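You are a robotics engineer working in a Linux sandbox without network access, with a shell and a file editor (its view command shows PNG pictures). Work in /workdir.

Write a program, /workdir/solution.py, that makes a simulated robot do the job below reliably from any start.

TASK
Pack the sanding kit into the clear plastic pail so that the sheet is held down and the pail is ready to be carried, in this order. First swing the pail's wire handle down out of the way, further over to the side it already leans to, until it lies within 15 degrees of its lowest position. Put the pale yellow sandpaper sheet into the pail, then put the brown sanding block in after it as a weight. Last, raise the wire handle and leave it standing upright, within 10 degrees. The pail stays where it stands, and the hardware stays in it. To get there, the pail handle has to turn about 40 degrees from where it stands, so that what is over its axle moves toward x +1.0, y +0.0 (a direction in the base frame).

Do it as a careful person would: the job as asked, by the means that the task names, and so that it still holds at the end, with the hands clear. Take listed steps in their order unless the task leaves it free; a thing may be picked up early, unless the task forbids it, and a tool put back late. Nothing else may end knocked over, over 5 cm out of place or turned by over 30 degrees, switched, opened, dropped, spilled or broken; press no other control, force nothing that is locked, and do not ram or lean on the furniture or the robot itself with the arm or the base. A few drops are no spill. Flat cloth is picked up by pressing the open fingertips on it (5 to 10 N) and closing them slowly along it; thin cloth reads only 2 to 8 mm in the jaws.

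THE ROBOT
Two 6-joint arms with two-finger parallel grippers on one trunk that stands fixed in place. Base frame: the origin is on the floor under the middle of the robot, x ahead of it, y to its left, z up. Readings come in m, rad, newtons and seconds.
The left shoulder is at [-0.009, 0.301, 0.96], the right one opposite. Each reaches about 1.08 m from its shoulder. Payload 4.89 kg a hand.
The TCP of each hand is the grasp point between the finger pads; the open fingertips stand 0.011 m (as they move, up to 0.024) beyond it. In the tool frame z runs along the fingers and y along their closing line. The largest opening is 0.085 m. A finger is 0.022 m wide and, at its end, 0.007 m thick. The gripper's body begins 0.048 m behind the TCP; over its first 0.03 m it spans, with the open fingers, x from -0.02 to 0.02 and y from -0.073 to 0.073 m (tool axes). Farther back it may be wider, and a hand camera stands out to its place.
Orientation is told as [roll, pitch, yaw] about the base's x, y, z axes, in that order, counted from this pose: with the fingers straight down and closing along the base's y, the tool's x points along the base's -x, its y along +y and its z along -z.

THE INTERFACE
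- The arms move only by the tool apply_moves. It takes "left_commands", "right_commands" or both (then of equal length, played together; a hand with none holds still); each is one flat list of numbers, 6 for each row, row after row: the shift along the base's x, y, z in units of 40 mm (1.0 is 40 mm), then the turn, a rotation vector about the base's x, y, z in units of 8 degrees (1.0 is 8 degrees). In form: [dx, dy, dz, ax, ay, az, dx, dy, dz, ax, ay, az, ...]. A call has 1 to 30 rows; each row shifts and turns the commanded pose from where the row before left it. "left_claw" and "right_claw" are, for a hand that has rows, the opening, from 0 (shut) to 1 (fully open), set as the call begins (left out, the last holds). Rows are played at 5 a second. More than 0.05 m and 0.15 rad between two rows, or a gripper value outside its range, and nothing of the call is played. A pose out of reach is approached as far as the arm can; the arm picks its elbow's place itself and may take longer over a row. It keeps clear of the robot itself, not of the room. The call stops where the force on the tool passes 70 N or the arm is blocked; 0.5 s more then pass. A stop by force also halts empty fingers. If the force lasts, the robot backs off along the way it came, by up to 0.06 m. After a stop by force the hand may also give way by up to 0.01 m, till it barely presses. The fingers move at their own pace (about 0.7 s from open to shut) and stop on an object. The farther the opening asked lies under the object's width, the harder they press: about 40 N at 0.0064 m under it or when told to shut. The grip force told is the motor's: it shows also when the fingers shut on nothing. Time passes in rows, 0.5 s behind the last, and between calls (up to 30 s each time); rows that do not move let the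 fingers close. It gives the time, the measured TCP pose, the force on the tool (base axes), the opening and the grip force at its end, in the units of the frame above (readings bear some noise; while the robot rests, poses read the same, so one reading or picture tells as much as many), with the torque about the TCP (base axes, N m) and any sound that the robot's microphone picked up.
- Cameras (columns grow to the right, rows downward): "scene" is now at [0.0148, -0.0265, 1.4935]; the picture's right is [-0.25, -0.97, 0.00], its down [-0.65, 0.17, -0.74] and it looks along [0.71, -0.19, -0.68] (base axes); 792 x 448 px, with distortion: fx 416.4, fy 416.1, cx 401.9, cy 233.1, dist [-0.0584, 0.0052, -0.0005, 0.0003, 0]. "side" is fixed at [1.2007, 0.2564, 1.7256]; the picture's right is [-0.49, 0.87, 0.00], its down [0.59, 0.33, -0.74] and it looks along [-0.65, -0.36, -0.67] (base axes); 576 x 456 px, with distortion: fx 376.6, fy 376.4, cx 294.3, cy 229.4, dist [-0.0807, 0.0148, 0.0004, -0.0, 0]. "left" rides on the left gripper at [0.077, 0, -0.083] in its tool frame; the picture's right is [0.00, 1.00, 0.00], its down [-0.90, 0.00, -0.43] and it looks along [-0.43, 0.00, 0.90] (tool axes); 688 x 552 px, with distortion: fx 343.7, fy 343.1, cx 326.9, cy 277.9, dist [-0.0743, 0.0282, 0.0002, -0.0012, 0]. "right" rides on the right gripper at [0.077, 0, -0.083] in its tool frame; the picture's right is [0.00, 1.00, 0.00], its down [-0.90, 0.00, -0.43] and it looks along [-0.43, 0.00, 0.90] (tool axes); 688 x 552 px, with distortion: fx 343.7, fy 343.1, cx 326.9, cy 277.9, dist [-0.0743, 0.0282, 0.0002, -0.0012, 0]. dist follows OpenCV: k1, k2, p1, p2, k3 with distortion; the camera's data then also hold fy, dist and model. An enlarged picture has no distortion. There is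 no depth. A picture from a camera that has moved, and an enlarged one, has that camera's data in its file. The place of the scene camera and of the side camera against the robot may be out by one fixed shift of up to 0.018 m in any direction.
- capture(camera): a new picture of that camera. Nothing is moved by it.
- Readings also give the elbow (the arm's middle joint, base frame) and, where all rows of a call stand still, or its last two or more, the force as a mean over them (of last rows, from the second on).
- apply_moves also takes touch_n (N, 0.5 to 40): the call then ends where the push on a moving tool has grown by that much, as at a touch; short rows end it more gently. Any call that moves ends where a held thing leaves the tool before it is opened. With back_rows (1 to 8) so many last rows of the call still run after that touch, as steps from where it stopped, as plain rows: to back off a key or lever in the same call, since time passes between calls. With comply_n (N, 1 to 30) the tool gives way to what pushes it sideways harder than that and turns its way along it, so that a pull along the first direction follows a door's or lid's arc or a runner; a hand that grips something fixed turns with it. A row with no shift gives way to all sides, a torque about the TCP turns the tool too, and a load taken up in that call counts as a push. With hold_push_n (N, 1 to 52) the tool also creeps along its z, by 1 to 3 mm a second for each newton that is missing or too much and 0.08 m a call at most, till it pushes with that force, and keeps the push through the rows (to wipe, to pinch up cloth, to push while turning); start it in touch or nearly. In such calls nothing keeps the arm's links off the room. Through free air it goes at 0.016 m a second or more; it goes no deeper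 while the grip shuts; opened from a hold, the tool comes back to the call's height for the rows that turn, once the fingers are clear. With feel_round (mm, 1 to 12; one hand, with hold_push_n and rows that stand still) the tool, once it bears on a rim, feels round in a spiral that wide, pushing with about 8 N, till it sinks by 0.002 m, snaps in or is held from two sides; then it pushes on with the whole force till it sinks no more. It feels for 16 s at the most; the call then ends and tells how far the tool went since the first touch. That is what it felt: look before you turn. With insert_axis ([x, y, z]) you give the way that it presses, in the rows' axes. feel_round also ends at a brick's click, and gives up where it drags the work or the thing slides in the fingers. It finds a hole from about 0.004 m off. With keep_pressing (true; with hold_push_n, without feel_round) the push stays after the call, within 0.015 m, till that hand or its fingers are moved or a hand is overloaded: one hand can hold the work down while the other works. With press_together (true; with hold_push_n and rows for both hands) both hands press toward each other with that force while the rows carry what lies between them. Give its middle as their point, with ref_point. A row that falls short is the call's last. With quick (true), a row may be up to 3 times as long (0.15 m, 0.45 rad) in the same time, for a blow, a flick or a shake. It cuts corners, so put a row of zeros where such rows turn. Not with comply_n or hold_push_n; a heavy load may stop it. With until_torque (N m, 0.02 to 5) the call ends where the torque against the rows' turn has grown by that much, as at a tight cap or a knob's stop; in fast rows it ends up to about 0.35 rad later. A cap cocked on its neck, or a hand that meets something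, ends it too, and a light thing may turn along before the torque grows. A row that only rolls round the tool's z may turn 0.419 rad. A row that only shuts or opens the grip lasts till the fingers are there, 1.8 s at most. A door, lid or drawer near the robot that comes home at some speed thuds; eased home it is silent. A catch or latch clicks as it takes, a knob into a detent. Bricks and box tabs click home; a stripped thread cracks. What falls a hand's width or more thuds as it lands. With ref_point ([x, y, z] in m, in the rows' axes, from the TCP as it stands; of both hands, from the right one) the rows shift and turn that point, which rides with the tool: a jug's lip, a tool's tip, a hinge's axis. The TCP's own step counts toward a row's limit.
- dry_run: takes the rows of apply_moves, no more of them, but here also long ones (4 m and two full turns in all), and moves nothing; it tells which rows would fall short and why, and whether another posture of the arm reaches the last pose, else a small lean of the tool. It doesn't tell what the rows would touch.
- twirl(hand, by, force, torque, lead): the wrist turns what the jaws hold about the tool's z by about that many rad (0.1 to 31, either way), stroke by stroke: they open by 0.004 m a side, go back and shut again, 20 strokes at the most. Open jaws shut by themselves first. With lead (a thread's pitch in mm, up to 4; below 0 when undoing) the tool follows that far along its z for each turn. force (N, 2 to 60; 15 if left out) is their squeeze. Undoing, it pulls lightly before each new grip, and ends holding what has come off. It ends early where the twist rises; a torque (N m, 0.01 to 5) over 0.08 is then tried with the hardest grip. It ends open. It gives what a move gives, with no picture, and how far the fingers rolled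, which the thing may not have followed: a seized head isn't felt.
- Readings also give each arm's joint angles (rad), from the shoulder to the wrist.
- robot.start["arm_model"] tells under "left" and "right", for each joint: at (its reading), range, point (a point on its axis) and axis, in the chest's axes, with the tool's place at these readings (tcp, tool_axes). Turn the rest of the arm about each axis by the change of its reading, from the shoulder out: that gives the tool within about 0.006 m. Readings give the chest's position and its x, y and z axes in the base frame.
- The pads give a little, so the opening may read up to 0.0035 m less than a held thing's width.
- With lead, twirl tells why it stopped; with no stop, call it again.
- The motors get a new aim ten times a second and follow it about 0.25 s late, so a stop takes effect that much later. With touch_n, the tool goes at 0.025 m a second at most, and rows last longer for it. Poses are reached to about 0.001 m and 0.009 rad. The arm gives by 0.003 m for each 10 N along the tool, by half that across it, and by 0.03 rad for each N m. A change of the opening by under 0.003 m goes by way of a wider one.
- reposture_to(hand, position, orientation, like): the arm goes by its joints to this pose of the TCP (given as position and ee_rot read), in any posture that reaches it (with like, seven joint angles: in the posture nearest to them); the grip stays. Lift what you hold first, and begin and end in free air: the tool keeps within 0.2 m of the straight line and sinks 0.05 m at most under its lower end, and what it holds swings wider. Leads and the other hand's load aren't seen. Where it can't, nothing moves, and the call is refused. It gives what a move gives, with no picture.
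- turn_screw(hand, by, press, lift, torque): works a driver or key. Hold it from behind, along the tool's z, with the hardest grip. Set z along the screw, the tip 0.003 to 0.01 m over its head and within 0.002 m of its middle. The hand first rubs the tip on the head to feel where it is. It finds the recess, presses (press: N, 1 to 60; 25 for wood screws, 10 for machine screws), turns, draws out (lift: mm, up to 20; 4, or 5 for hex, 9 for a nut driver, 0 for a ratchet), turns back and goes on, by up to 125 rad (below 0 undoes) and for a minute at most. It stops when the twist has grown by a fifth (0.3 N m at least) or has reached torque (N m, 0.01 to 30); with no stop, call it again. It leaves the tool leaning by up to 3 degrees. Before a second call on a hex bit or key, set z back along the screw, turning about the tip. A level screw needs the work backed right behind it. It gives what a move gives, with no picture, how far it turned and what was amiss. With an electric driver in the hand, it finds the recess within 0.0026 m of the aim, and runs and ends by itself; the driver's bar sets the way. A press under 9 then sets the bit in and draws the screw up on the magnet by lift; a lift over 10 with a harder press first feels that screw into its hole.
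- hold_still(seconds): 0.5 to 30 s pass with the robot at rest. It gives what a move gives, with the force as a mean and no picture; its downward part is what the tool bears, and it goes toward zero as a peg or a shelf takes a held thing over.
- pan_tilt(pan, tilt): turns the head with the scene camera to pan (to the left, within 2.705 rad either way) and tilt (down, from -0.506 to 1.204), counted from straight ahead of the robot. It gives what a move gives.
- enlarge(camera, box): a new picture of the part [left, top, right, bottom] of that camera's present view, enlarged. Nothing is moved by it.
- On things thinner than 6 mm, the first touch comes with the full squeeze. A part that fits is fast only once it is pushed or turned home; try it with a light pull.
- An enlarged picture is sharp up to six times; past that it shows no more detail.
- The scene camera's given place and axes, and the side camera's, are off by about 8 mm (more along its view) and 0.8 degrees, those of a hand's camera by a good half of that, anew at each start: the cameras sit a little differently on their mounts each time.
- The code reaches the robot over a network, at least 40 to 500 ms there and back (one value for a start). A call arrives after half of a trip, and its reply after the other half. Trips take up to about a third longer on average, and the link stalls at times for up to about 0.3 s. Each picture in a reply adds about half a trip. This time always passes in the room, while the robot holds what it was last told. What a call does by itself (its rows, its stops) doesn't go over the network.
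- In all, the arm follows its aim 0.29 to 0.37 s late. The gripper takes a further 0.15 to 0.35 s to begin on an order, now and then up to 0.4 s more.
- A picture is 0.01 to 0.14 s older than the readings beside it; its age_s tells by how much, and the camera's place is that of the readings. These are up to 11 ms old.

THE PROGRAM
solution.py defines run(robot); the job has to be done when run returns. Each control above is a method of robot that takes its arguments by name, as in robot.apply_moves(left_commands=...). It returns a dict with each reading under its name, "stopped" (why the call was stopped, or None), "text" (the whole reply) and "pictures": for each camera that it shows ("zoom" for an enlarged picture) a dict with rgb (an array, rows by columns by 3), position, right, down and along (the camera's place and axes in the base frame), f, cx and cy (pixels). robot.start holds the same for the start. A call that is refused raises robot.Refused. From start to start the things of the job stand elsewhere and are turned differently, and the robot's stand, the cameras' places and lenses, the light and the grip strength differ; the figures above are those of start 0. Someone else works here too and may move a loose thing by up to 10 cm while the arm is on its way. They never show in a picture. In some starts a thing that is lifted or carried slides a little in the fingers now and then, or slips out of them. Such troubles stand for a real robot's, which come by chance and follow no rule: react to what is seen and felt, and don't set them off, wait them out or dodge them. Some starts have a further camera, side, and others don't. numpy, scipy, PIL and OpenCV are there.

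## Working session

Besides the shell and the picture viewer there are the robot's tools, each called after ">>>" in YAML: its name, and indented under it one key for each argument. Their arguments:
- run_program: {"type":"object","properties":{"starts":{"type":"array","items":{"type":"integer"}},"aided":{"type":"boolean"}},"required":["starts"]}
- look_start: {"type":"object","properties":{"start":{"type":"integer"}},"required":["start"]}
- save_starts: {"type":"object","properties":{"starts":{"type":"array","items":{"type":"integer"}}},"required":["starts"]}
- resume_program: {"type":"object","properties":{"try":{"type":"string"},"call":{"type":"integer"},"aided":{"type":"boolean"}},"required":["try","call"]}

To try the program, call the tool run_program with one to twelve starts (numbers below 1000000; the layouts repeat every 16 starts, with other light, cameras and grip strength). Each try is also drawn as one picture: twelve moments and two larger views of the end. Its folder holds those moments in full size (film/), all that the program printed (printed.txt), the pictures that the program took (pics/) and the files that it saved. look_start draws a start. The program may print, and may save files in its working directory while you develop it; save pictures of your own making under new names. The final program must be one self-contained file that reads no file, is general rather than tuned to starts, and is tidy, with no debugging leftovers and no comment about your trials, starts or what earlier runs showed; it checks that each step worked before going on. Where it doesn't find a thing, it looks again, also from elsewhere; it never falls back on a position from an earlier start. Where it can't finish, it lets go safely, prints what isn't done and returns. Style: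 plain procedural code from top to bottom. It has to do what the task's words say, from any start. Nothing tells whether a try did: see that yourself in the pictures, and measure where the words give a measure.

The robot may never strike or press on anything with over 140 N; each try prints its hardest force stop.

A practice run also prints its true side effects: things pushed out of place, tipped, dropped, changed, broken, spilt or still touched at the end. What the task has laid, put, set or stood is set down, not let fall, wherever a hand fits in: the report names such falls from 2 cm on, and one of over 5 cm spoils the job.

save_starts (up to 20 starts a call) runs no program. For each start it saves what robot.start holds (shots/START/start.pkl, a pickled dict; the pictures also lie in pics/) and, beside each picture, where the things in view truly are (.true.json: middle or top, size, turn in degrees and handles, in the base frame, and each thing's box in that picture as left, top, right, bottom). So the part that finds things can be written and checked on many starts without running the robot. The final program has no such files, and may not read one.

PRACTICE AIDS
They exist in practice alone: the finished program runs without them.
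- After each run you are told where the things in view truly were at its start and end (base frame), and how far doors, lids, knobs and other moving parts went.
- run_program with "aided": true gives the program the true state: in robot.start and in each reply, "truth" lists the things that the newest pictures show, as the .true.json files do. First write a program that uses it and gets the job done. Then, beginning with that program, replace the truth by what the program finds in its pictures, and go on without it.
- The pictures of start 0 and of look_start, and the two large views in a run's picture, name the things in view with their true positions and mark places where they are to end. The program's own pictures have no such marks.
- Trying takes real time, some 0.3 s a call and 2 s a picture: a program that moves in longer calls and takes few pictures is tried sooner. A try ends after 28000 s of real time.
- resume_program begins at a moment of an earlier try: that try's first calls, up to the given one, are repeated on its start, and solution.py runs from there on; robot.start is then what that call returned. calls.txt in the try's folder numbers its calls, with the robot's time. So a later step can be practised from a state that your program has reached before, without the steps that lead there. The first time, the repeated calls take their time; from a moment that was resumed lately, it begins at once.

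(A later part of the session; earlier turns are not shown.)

View /workdir/m_scene0.png

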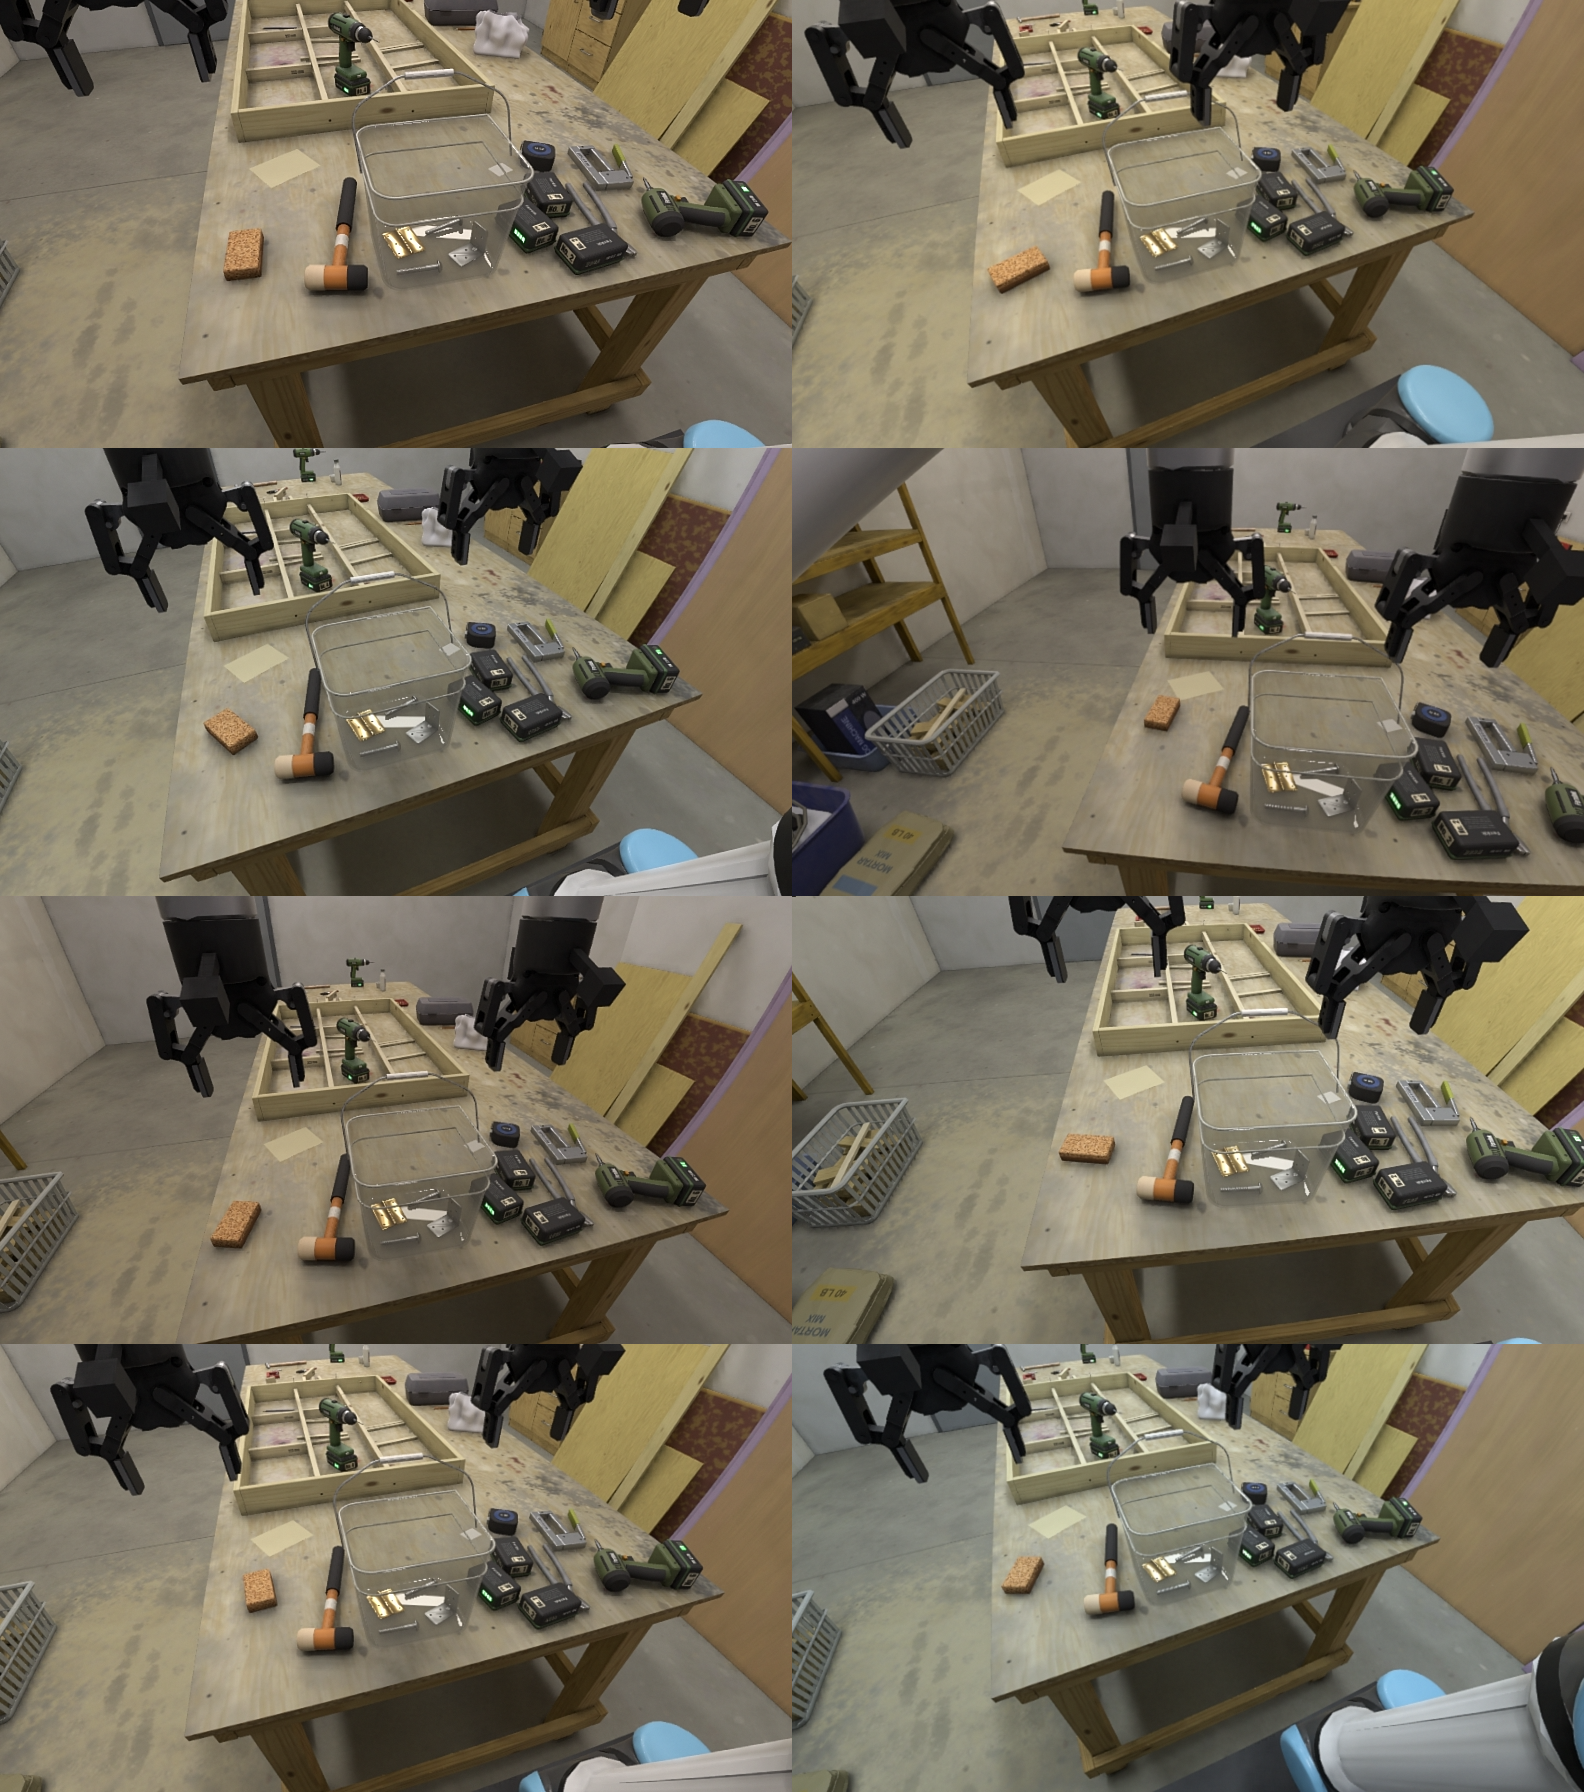

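View /workdir/m_scene1.png

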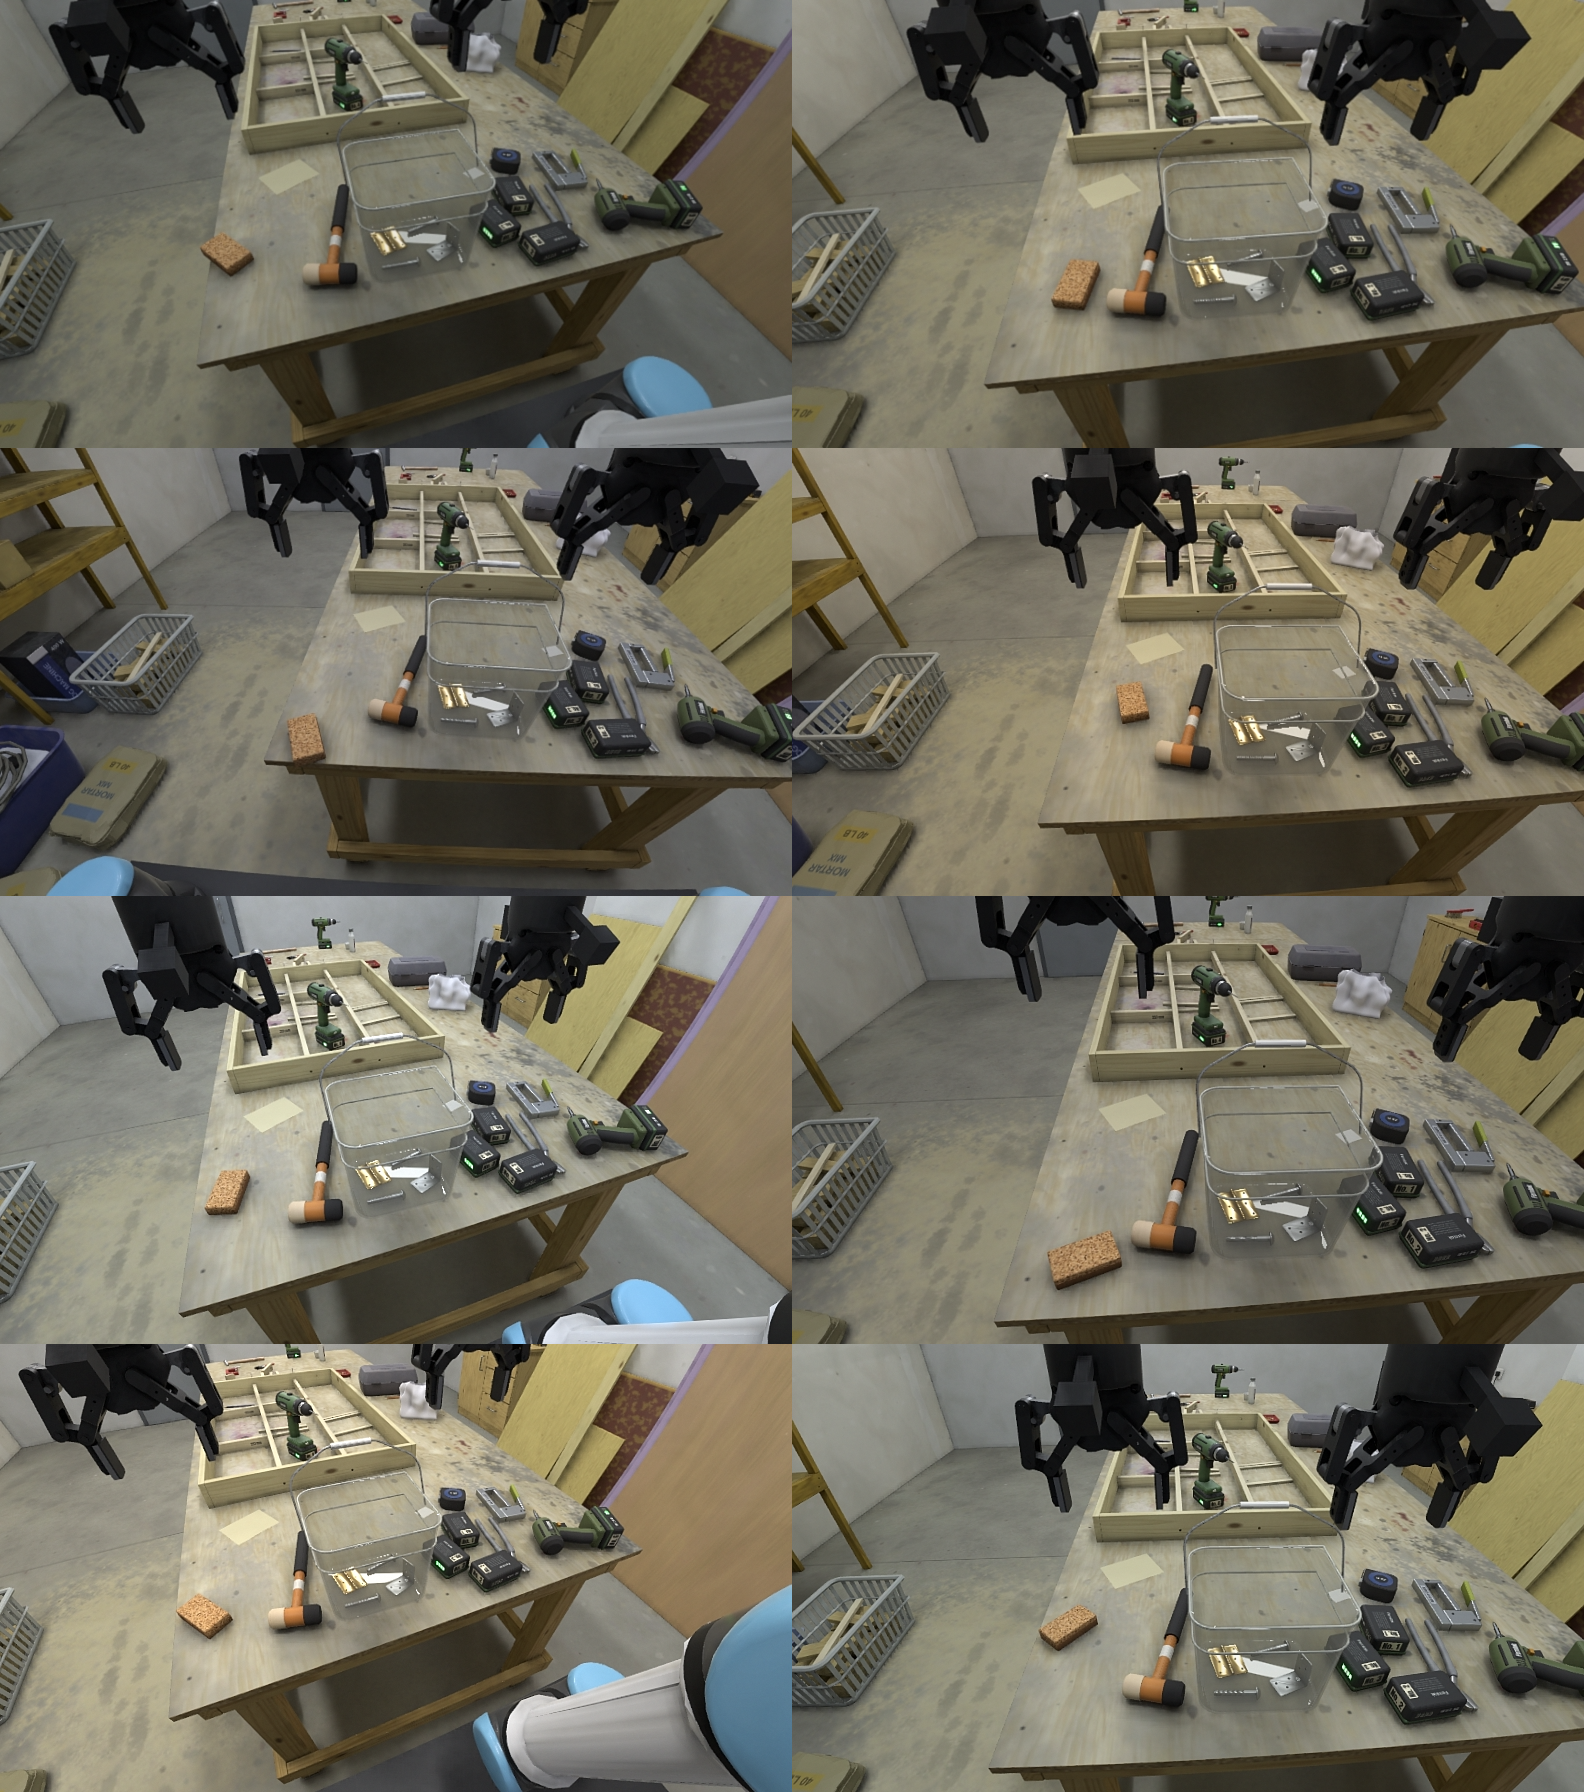

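```bash
cd /workdir; mkdir -p dev; cat > dev/kin.py <<'E'
import numpy as np, pickle
from scipy.spatial.transform import Rotation as Rot
from scipy.optimize import least_squares
S=pickle.load(open('/workdir/shots/0/start.pkl','rb'))
R0=np.diag([-1.,1,-1])
def fk(hand,q,pts=False):
    m=S['arm_model'][hand]; R=np.eye(3); t=np.zeros(3); P=[]
    for a,p,ax,qq in zip(m['at'],m['point'],m['axis'],q):
        p=np.array(p); ax=np.array(ax)
        P.append(R@p+t+[0,0,.96])
        if np.linalg.norm(ax)<.5: continue
        r=Rot.from_rotvec(ax/np.linalg.norm(ax)*(qq-a)).as_matrix()
        t=t+R@(p-r@p); R=R@r
    pos=R@np.array(m['tcp'])+t+[0,0,.96]; Rt=R@np.array(m['tool_axes']).T
    return (pos,Rt,P) if pts else (pos,Rt)
def ik(hand,pos,R,q0=None):
    m=S['arm_model'][hand]; idx=[0,1,3,4,5,6]
    q0=np.array(m['at'] if q0 is None else q0,float)
    rg=np.array(m['range'])[idx]
    def f(x):
        q=q0.copy(); q[idx]=x; p,Rt=fk(hand,q)
        return np.r_[p-pos,0.3*Rot.from_matrix(Rt@R.T).as_rotvec()]
    r=least_squares(f,np.clip(q0[idx],rg[:,0]+1e-3,rg[:,1]-1e-3),bounds=(rg[:,0],rg[:,1]))
    q=q0.copy(); q[idx]=r.x
    return q,np.linalg.norm(r.fun)
def ori(yaw,lean):
    return Rot.from_euler('z',yaw,degrees=True).as_matrix()@Rot.from_euler('y',-lean,degrees=True).as_matrix()@R0
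if __name__=='__main__':
    np.set_printoptions(precision=2,suppress=True)
    for yaw in (28,0,-24,-62):
      for lean in (0,10,15,20,25,30,40):
        q,e=ik('left',np.array([.94,.02,.915]),ori(yaw,lean)); print(yaw,lean,q,round(e,4))
E
python3 dev/kin.py
cat > dev/base.py <<'E'
import numpy as np
import cv2
from scipy.spatial.transform import Rotation as Rot

R_DOWN = np.diag([-1.0, 1.0, -1.0])
UP = np.array([0.0, 0.0, 1.0])
now = {}

def note(reply):
    now.update({k: v for k, v in reply.items() if k != 'pictures'})
    return reply

def pose(hand):
    return (np.array(now[hand + '_position'], float),
            Rot.from_euler('xyz', now[hand + '_ee_rot']).as_matrix() @ R_DOWN)

def ori(yaw, lean=0.0, roll=0.0):
    return Rot.from_euler('xyz', [roll, -lean, yaw], degrees=True).as_matrix() @ R_DOWN

def rows_through(p, R, way, step=0.04, turn=0.13):
    rows = []
    for p1, R1 in way:
        d = np.asarray(p1, float) - p
        w = Rot.from_matrix(R1 @ R.T).as_rotvec()
        n = max(1, int(np.ceil(max(np.linalg.norm(d) / step, np.linalg.norm(w) / turn))))
        rows += [np.r_[d / n / 0.04, np.degrees(w) / n / 8]] * n
        p, R = np.asarray(p1, float), R1
    return rows

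def play(robot, hand, rows, claw=None, **more):
    for i in range(0, len(rows), 30):
        args = {hand + '_commands': [float(v) for r in rows[i:i + 30] for v in r]}
        if claw is not None:
            args[hand + '_claw'] = float(claw)
        reply = note(robot.apply_moves(**args, **more))
        if reply['stopped']:
            break
    return reply

def go(robot, hand, way, step=0.04, claw=None, **more):
    return play(robot, hand, rows_through(*pose(hand), way, step), claw, **more)

def still(robot, hand, n, claw=None, **more):
    return play(robot, hand, [np.zeros(6)] * n, claw, **more)

def truth(name):
    return known[name]
known = {}
def learn(reply):
    for t in reply.get('truth', []) if not isinstance(reply.get('truth'), dict) else reply['truth']['things']:
        known[t['name']] = t
def tell(tag, hand, r=None):
    r = r or now
    print(tag, 't', r['time'], 'p', r[hand + '_position'], 'rot', np.round(np.degrees(r[hand + '_ee_rot']), 1), 'F', r[hand + '_wrist_force'], 'M', r[hand + '_moment'], 'open', r[hand + '_opening'], r[hand + '_gripper_force'], 'stop', r['stopped'])
E
cat > dev/e1.py <<'E'

def run(robot):
    note(robot.start); print(robot.start['truth']); learn(robot.start)
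    c = np.array(truth('clear pail')['centre'])
    r = robot.enlarge(camera='scene', box=[340, 50, 560, 300]); print(r.keys(), r['text'])
    r = go(robot, 'left', [([0.5, 0.25, 1.33], ori(0))]); print(r['text'], r['pictures'].keys())
    r = go(robot, 'right', [([c[0] + 0.0, c[1], 1.30], ori(0, -15))]); tell('a', 'right'); print(r['pictures'].keys())
    r = robot.capture(camera='right'); print(r.keys(), r['text'])
    robot.enlarge(camera='right', box=[200, 150, 460, 400])
    r = go(robot, 'right', [([c[0] + 0.08, c[1], 1.27], ori(0, -25))]); tell('a', 'right')
    robot.capture(camera='right')
    robot.capture(camera='scene')
    robot.enlarge(camera='side', box=[170, 140, 330, 300])
    r = go(robot, 'left', [([0.75, 0.1, 1.1], ori(-10, 10))]); tell('b', 'left')
    robot.capture(camera='left')
    r = go(robot, 'left', [([0.6, 0.05, 1.15], ori(-90, 40))]); tell('b', 'left')
    robot.capture(camera='left')
    r = robot.dry_run(left_commands=[10, 0, 0, 0, 0, 0]); print(r)
E
cat dev/base.py dev/e1.py > solution.py
```

```text
28 0 [0.28 1.33 0.   0.03 1.47 1.56 0.77] 0.0473
28 10 [0.31 1.35 0.   0.03 1.56 1.69 0.79] 0.027
28 15 [0.33 1.35 0.   0.03 1.6  1.76 0.8 ] 0.0172
28 20 [0.35 1.36 0.   0.03 1.65 1.83 0.8 ] 0.0078
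28 25 [0.37 1.33 0.   0.13 1.76 1.9  0.81] 0.0
28 30 [0.38 1.24 0.   0.35 1.95 1.96 0.8 ] 0.0
28 40 [0.41 1.19 0.   0.54 2.21 2.1  0.77] 0.0
0 0 [0.28 1.33 0.   0.03 1.47 1.56 0.28] 0.0473
0 10 [0.3  1.35 0.   0.03 1.58 1.62 0.29] 0.017
0 15 [0.31 1.35 0.   0.03 1.64 1.65 0.3 ] 0.0022
0 20 [0.31 1.2  0.   0.39 1.92 1.68 0.3 ] 0.0
0 25 [0.32 1.13 0.   0.57 2.11 1.7  0.29] 0.0
0 30 [0.33 1.09 0.   0.69 2.28 1.73 0.29] 0.0
0 40 [0.34 1.05 0.   0.86 2.58 1.79 0.27] 0.0
-24 0 [ 0.28  1.33  0.    0.03  1.47  1.56 -0.14] 0.0474
-24 10 [ 0.28  1.34  0.    0.03  1.58  1.54 -0.14] 0.014
-24 15 [ 0.28  1.29  0.    0.17  1.72  1.53 -0.14] 0.0
-24 20 [ 0.28  1.15  0.    0.48  1.98  1.52 -0.14] 0.0
-24 25 [ 0.27  1.09  0.    0.65  2.17  1.51 -0.13] 0.0
-24 30 [ 0.27  1.05  0.    0.77  2.34  1.5  -0.13] 0.0
-24 40 [ 0.26  1.01  0.    0.95  2.65  1.47 -0.12] 0.0
-62 0 [ 0.28  1.33  0.    0.03  1.47  1.56 -0.8 ] 0.0474
-62 10 [ 0.25  1.34  0.    0.03  1.54  1.44 -0.82] 0.0211
-62 15 [ 0.24  1.35  0.    0.03  1.58  1.37 -0.82] 0.0081
-62 20 [ 0.22  1.26  0.    0.24  1.73  1.31 -0.83] 0.0
-62 25 [ 0.2   1.16  0.    0.46  1.92  1.24 -0.83] 0.0
-62 30 [ 0.19  1.11  0.    0.6   2.06  1.17 -0.82] 0.0
-62 40 [ 0.16  1.07  0.    0.79  2.32  1.03 -0.79] 0.0
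```

>>> run_program:
  starts: [0]
  aided: true

```text
start 0: the program ran to its end; ended at 20 s after 14 calls; force stops 0; side effects: none; picture: runs/002_start0/film.png
truly, at the start (base frame, m): pail handle middle [0.642, -0.247, 1.203], turned to 35.0 degrees (shut -80.0, open 80.0); sandpaper sheet middle [0.94, 0.02, 0.9]; clear pail middle [0.57, -0.245, 1.012], turned 88.0 degrees; sanding block middle [0.635, 0.11, 0.915], turned 176.0 degrees
truly, at the end (base frame, m): pail handle middle [0.642, -0.247, 1.203], turned to 35.0 degrees (shut -80.0, open 80.0); sandpaper sheet middle [0.94, 0.02, 0.9]; clear pail middle [0.57, -0.245, 1.012], turned 88.0 degrees; sanding block middle [0.635, 0.11, 0.915], turned 176.0 degrees; two-faced mallet middle [0.656, -0.085, 0.921], turned 166.0 degrees; hinge middle [0.599, -0.183, 0.907], turned 100.0 degrees; coach bolt middle [0.516, -0.203, 0.916], turned 82.0 degrees; coach bolt middle [0.619, -0.287, 0.916], turned 100.0 degrees; angle bracket middle [0.538, -0.304, 0.934], turned 110.0 degrees; number 3 battery pack middle [0.57, -0.445, 0.925], turned -170.0 degrees
truly, parts that move: pail handle turns from -80 (shut) to 80 (open) degrees: 35 at the start, 35 to 35 on the way, 35 at the end
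, 0.742] dict_keys([])
a t 5.7 p [0.5694, -0.2443, 1.2999] rot [ 0.1 15.   0.1] F [-0.1, 0.3, 0.6] M [-0.03, 0.0, 0.01] open 0.0851 0.0 stop None
dict_keys([])
dict_keys(['stopped', 'text', 'taken', 'truth', 'pictures']) taken
a t 9.0 p [0.6283, -0.2455, 1.2764] rot [ 0.2 22.2  0.1] F [0.8, -0.1, -1.2] M [0.02, 0.02, 0.02] open 0.0851 0.1 stop None
b t 14.4 p [0.7508, 0.0991, 1.0989] rot [ -0.1  -9.8 -10.1] F [-0.2, 0.7, -0.2] M [-0.02, 0.01, -0.01] open 0.0852 0.0 stop None
b t 18.8 p [0.6002, 0.0509, 1.1518] rot [  0.  -40.4 -90. ] F [0.4, -0.2, -0.2] M [-0.02, -0.03, 0.0] open 0.0852 0.1 stop None
{'stopped': None, 'text': 'left hand would fall short: row 1 (row 1: joint 3 at its end (1 is at the shoulder); short by 0.126 m and 0.0 rad; no clear posture reaches the last pose from here)', 'left hand would fall short': 'row 1 (row 1: joint 3 at its end (1 is at the shoulder); short by 0.126 m and 0.0 rad; no clear posture reaches the last pose from here)', 'truth': [{'name': 'pail handle', 'centre': [0.642, -0.247, 1.203], 'moves': 'turns', 'axis': [0.03, 1.0, 0.0], 'pivot': [0.57, -0.245, 1.1], 'now': 35.0, 'shut_open': [-80.0, 80.0]}, {'name': 'sandpaper sheet', 'centre': [0.94, 0.02, 0.9], 'corners': [[0.859, 0.056, 0.901], [0.924, -0.068, 0.901], [1.021, -0.016, 0.9], [0.956, 0.108, 0.9]], 'top_z': 0.901}, {'name': 'clear pail', 'centre': [0.57, -0.245, 1.012], 'size': [0.245, 0.21, 0.225], 'yaw': 88.0, 'tilt': 0, 'foot_top_z': [0.9, 1.125]}, {'name': 'sanding block', 'centre': [0.635, 0.11, 0.915], 'size': [0.11, 0.062, 0.03], 'yaw': 176.0, 'tilt': 0, 'foot_top_z': [0.9, 0.93]}, {'name': 'two-faced mallet', 'centre': [0.656, -0.085, 0.921], 'size': [0.318, 0.108, 0.045], 'yaw': 166.0, 'tilt': 1, 'foot_top_z': [0.896, 0.945]}, {'name': 'hinge', 'centre': [0.599, -0.183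, 0.907], 'size': [0.034, 0.076, 0.007], 'yaw': 100.0, 'tilt': 0, 'foot_top_z': [0.904, 0.911]}, {'name': 'coach bolt', 'centre': [0.516, -0.203, 0.916], 'size': [0.085, 0.024, 0.024], 'yaw': 82.0, 'tilt': 0, 'foot_top_z': [0.904, 0.928]}, {'name': 'coach bolt', 'centre': [0.619, -0.287, 0.916], 'size': [0.085, 0.024, 0.024], 'yaw': 100.0, 'tilt': 0, 'foot_top_z': [0.904, 0.928]}, {'name': 'angle bracket', 'centre': [0.538, -0.304, 0.934], 'size': [0.06, 0.04, 0.06], 'yaw': 110.0, 'tilt': 0, 'foot_top_z': [0.904, 0.964]}, {'name': 'number 3 battery pack', 'centre': [0.57, -0.445, 0.925], 'size': [0.112, 0.074, 0.05], 'yaw': -170.0, 'tilt': 0, 'foot_top_z': [0.9, 0.95]}], 'pictures': {}}
```

```bash
cd /workdir; ls runs/002_start0 runs/002_start0/*/; cat runs/002_start0/calls.txt | cut -c1-200; tail -n +2 runs/002_start0/printed.txt | cut -c1-300 | head -40
```

```text
runs/002_start0:
calls.txt
film
film.png
pics
printed.txt
solution.py

runs/002_start0/film/:
00_0s.png
01_0s.png
02_6s.png
03_6s.png
04_6s.png
05_10s.png
06_10s.png
07_19s.png
08_19s.png
09_19s.png
10_20s.png
11_20s.png

runs/002_start0/pics/:
000_left.json
000_left.png
000_right.json
000_right.png
000_scene.json
000_scene.png
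000_side.json
000_side.png
001_zoom.json
001_zoom.png
005_right.json
005_right.png
006_zoom.json
006_zoom.png
008_right.json
008_right.png
009_scene.json
009_scene.png
010_zoom.json
010_zoom.png
012_left.json
012_left.png
015_left.json
015_left.png
1 0.3 s enlarge
2 3.0 s apply_moves
3 5.7 s apply_moves
4 6.1 s capture
5 6.8 s enlarge
6 9.0 s apply_moves
7 9.4 s capture
8 10.2 s capture
9 11.0 s enlarge
10 14.4 s apply_moves
11 14.8 s capture
12 18.8 s apply_moves
13 19.2 s capture
14 19.9 s dry_run
dict_keys(['stopped', 'text', '1.76 times; it has an f, cx and cy of its own', 'truth', 'pictures']) 1.76 times; it has an f, cx and cy of its own
time: 3.0
left_position: [0.4991, 0.2507, 1.33]
left_ee_rot: [-0.002, 0.002, 0.0]
left_wrist_force: [0.4, 0.3, -0.3]
left_moment: [-0.02, 0.03, 0.02]
left_opening: 0.0852
left_gripper_force: 0.0
left_joint angles: [0.079, 0.016, 0.0, 1.056, 1.072, 1.567, 0.079]
left_elbow: [0.0683, 0.4127, 1.383]
right_position: [0.3368, -0.3339, 1.3971]
right_ee_rot: [0.0, 0.0, 0.0]
right_wrist_force: [-0.4, -0.3, 0.1]
right_moment: [-0.01, 0.02, -0.02]
right_opening: 0.0851
right_gripper_force: 0.2
right_joint angles: [-0.18, -0.298, 0.0, 1.1, 0.803, 1.571, -0.18]
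right_elbow: [-0.0591, -0.3919, 1.3665]
left joints allow a turn about the tool's z of: [3.142, -2.967]
chest position: [-0.0001, -0.0, 0.96]
chest axes: [[1.0, 0.0, 0.0], [0.0, 1.0, 0.0], [0.0, 0.0, 1.0]]
head pan, tilt: [-0.257, 0.742] dict_keys([])
a t 5.7 p [0.5694, -0.2443, 1.2999] rot [ 0.1 15.   0.1] F [-0.1, 0.3, 0.6] M [-0.03, 0.0, 0.01] open 0.0851 0.0 stop None
dict_keys([])
dict_keys(['stopped', 'text', 'taken', 'truth', 'pictures']) taken
a t 9.0 p [0.6283, -0.2455, 1.2764] rot [ 0.2 22.2  0.1] F [0.8, -0.1, -1.2] M [0.02, 0.02, 0.02] open 0.0851 0.1 stop None
b t 14.4 p [0.7508, 0.0991, 1.0989] rot [ -0.1  -9.8 -10.1] F [-0.2, 0.7, -0.2] M [-0.02, 0.01, -0.01] open 0.0852 0.0 stop None
b t 18.8 p [0.6002, 0.0509, 1.1518] rot [  0.  -40.4 -90. ] F [0.4, -0.2, -0.2] M [-0.02, -0.03, 0.0] open 0.0852 0.1 stop None
{'stopped': None, 'text': 'left hand would fall short: row 1 (row 1: joint 3 at its end (1 is at the shoulder); short by 0.126 m and 0.0 rad; no clear posture reaches the last pose from here)', 'left hand would fall short': 'row 1 (row 1: joint 3 at its end (1 is at the shoulder); short by 0.126 m a
```

View /workdir/runs/002_start0/pics/001_zoom.png

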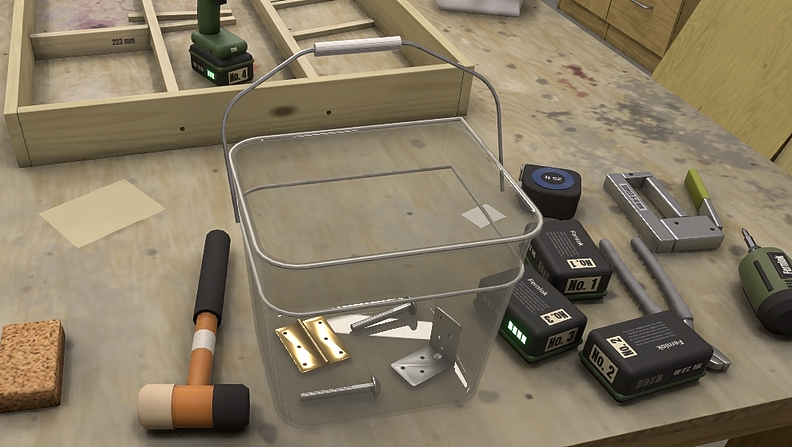

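View /workdir/runs/002_start0/pics/005_right.png

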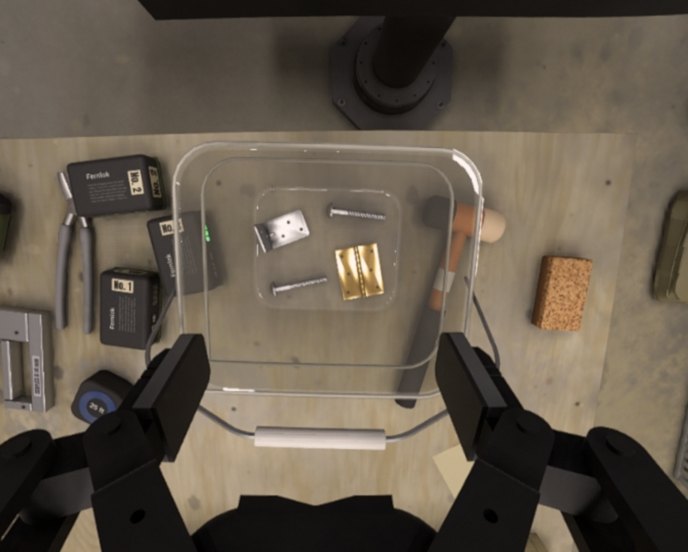

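View /workdir/runs/002_start0/pics/012_left.png

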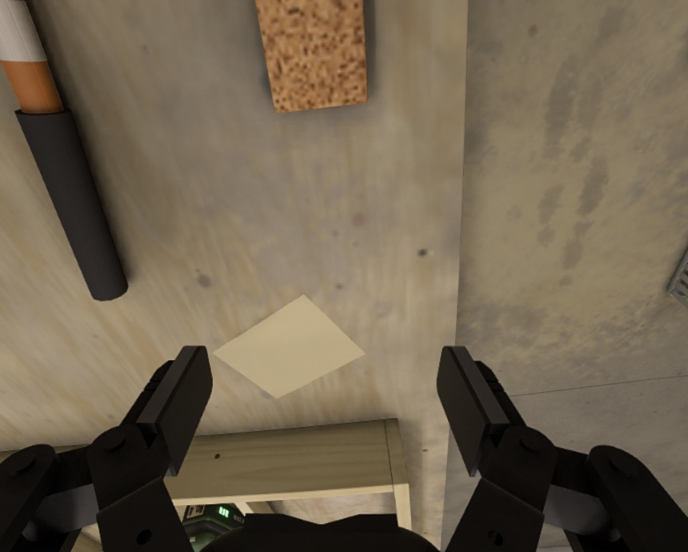

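View /workdir/runs/002_start0/pics/015_left.png

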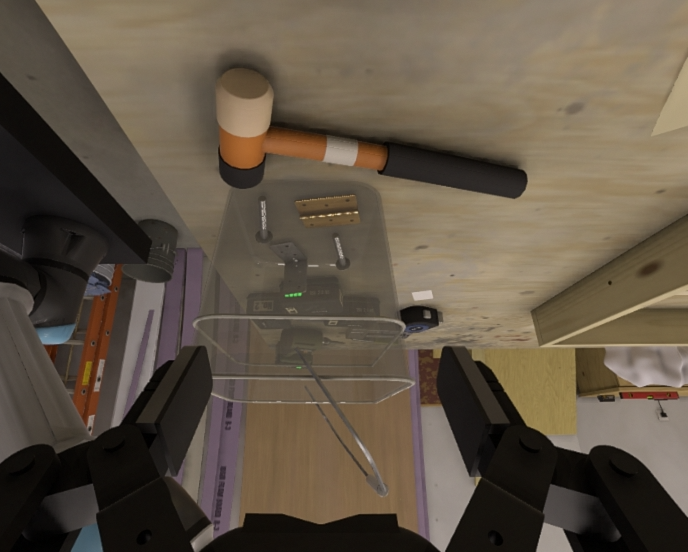

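View /workdir/runs/002_start0/film.png

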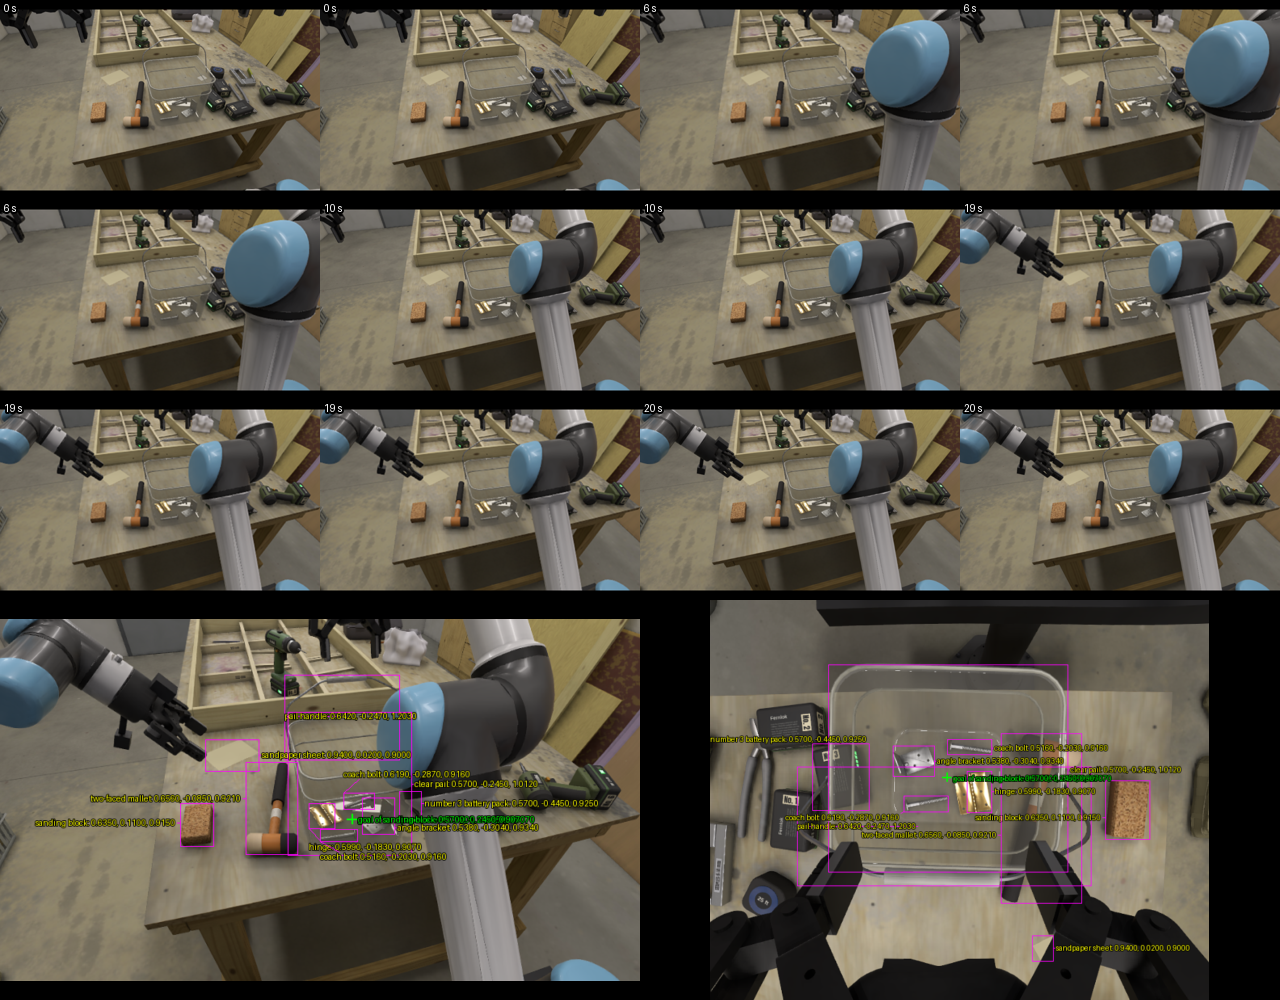

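```bash
cd /workdir; cat >> dev/base.py <<'E'

def project(pic, P):
    d = np.atleast_2d(P) - pic['position']
    z = d @ pic['along']; x = d @ pic['right'] / z; y = d @ pic['down'] / z
    k = pic.get('dist', np.zeros(5)); r2 = x * x + y * y
    g = 1 + k[0] * r2 + k[1] * r2 * r2
    return np.c_[pic['cx'] + pic['f'] * (x * g + 2 * k[2] * x * y + k[3] * (r2 + 2 * x * x)),
                 pic['cy'] + pic.get('fy', pic['f']) * (y * g + k[2] * (r2 + 2 * y * y) + 2 * k[3] * x * y)]

def peek(robot, P, half=60, cam='side'):
    pic = robot.start['pictures'][cam]
    u, v = project(pic, P)[0]
    h, w = pic['rgb'].shape[:2]
    u = np.clip(u, half, w - half); v = np.clip(v, half * .8, h - half * .8)
    r = robot.enlarge(camera=cam, box=[int(u - half), int(v - half * .8), int(u + half), int(v + half * .8)])
    learn(r)
    return r
E
cat > dev/e2.py <<'E'

def run(robot):
    note(robot.start); learn(robot.start)
    s = np.array(truth('sandpaper sheet')['centre'])
    R = ori(-62, 25)
    tip = s + [0, 0, 0]
    p = tip - R[:, 2] * 0.011
    go(robot, 'left', [([0.7, 0.1, 1.2], ori(-30, 25)), (p + [0, 0, 0.03], R)]); tell('over', 'left')
    robot.capture(camera='left')
    r = go(robot, 'left', [(p - [0, 0, 0.01], R)], step=0.004, touch_n=4); tell('touch', 'left'); print(r['text'][:200])
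    peek(robot, s)
    for c in np.arange(0.9, -0.01, -0.1):
        r = still(robot, 'left', 4, claw=max(c, 0), hold_push_n=7); tell('c%.1f' % c, 'left')
        if round(c * 10) in (6, 3, 0):
            peek(robot, s); print(truth('sandpaper sheet'))
    robot.capture(camera='left')
    p, R = pose('left')
    go(robot, 'left', [(p + [-0.02, 0, 0.1], R)], step=0.02); tell('up', 'left')
    peek(robot, p + [0, 0, .1]); print(truth('sandpaper sheet'))
    robot.capture(camera='left')
    peek(robot, p + [0, 0, .1], cam='scene')
E
cat dev/base.py dev/e2.py > solution.py
cat > dev/mont.py <<'E'
import sys,glob
from PIL import Image, ImageDraw
out=sys.argv[1]; cols=int(sys.argv[2]); W=int(sys.argv[3]); fs=sys.argv[4:]
H=int(W*.8); rows=(len(fs)+cols-1)//cols
im=Image.new('RGB',(W*cols,H*rows))
for k,f in enumerate(fs):
    a=Image.open(f).convert('RGB'); s=min(W/a.width,H/a.height); a=a.resize((int(a.width*s),int(a.height*s)),Image.LANCZOS)
    ImageDraw.Draw(a).text((3,3),'/'.join(f.split('/')[-3:]).replace('pics/',''),fill=(0,255,0))
    im.paste(a,(W*(k%cols),H*(k//cols)))
im.save(out)
E
```

```text
(no output)
```

>>> run_program:
  starts: [0]
  aided: true

```text
start 0: the program ran to its end; ended at 40 s after 22 calls; force stops 0; side effects: sandpaper is still touched; picture: runs/003_start0/film.png
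truly, at the start (base frame, m): pail handle middle [0.642, -0.247, 1.203], turned to 35.0 degrees (shut -80.0, open 80.0); sandpaper sheet middle [0.94, 0.02, 0.9]; clear pail middle [0.57, -0.245, 1.012], turned 88.0 degrees; sanding block middle [0.635, 0.11, 0.915], turned 176.0 degrees
truly, at the end (base frame, m): pail handle middle [0.642, -0.247, 1.203], turned to 35.0 degrees (shut -80.0, open 80.0); sandpaper sheet middle [0.919, 0.017, 1.006]; clear pail middle [0.57, -0.245, 1.012], turned 88.0 degrees; sanding block middle [0.635, 0.11, 0.915], turned 176.0 degrees; two-faced mallet middle [0.656, -0.085, 0.921], turned 166.0 degrees; hinge middle [0.599, -0.183, 0.907], turned 100.0 degrees
truly, parts that move: pail handle turns from -80 (shut) to 80 (open) degrees: 35 at the start, 35 to 35 on the way, 35 at the end
ed in row 9 (left hand): the force on the tool changed by as much as was asked; the commanded pose now lies on the row's line, as far along as the tool got
time: 8.3
left_position: [0.9379, 0.0245, 0.9153]
left_ee_rot: [-0.002, -0.435, -1.077]
left_wrist_force: [0.4, -0.2, 1.6]
left_moment: [0.01, 0.04, -0.02]
left_opening: 0.0852
left_gripper_force: 0.0
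c0.9 t 11.4 p [0.9377, 0.0235, 0.9182] rot [  0.  -25.2 -61.8] F [-1.4, 1.3, 8.3] M [-0.03, 0.14, 0.0] open 0.0757 3.2 stop None
c0.8 t 13.8 p [0.9375, 0.0238, 0.9208] rot [  0.  -25.4 -61.9] F [0.3, -1.5, 7.5] M [-0.05, 0.11, -0.05] open 0.0667 2.7 stop None
c0.7 t 15.9 p [0.9369, 0.0242, 0.9229] rot [  0.1 -25.4 -61.9] F [-0.3, -2.4, 7.4] M [-0.14, 0.19, 0.01] open 0.0576 2.3 stop None
c0.6 t 18.2 p [0.9365, 0.0247, 0.9246] rot [  0.  -25.4 -61.9] F [-0.6, -2.5, 9.4] M [-0.11, 0.09, 0.04] open 0.048 1.5 stop None
{'name': 'sandpaper sheet', 'centre': [0.942, 0.015, 0.911], 'corners': [[0.88, 0.064, 0.9], [0.934, -0.066, 0.9], [1.014, -0.022, 0.9], [0.934, 0.092, 0.9]], 'top_z': 0.936}
c0.5 t 21.2 p [0.9364, 0.0256, 0.9256] rot [  0.  -25.7 -61.9] F [0.5, -1.1, 8.4] M [-0.07, 0.08, -0.01] open 0.0406 1.3 stop None
c0.4 t 23.6 p [0.9365, 0.0264, 0.9264] rot [  0.1 -25.7 -61.9] F [0.6, -0.2, 8.1] M [-0.08, 0.04, 0.01] open 0.0328 0.4 stop None
c0.3 t 26.0 p [0.9369, 0.0272, 0.9269] rot [  0.2 -25.5 -62. ] F [1.3, -0.7, 6.9] M [-0.07, 0.03, -0.03] open 0.0252 0.1 stop None
{'name': 'sandpaper sheet', 'centre': [0.944, 0.018, 0.912], 'corners': [[0.89, 0.07, 0.9], [0.947, -0.058, 0.9], [1.005, -0.027, 0.9], [0.925, 0.088, 0.9]], 'top_z': 0.938}
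c0.2 t 29.1 p [0.9364, 0.0269, 0.9273] rot [  0.3 -25.5 -62. ] F [0.4, -0.8, 7.4] M [-0.05, -0.03, 0.0] open 0.0136 0.0 stop None
c0.1 t 31.6 p [0.9364, 0.0266, 0.9273] rot [  0.1 -25.4 -61.9] F [-0.2, 0.4, 8.4] M [-0.01, 0.01, -0.03] open 0.006 3.5 stop None
c0.0 t 33.9 p [0.9355, 0.0267, 0.9272] rot [  0.2 -25.7 -62. ] F [0.4, -1.4, 10.2] M [-0.04, 0.03, -0.01] open 0.0016 36.7 stop None
{'name': 'sandpaper sheet', 'centre': [0.939, 0.016, 0.913], 'corners': [[0.883, 0.05, 0.91], [0.942, -0.055, 0.9], [0.993, -0.034, 0.9], [0.923, 0.086, 0.9]], 'top_z': 0.941}
up t 37.6 p [0.9157, 0.0272, 1.0215] rot [ -0.2 -25.1 -61.7] F [0.2, -0.9, -1.3] M [0.02, -0.02, 0.0] open 0.0016 36.9 stop None
{'name': 'sandpaper sheet', 'centre': [0.919, 0.017, 1.006], 'corners': [[0.864, 0.054, 0.992], [0.921, -0.053, 0.99], [0.969, -0.036, 0.985], [0.907, 0.087, 0.992]], 'top_z': 1.034}
```

```bash
cd /workdir; d=$(ls -d runs/* | tail -1); python3 dev/mont.py m.png 3 480 $(ls $d/pics/*.png | grep -v 000_)
```

```text
(no output)
```

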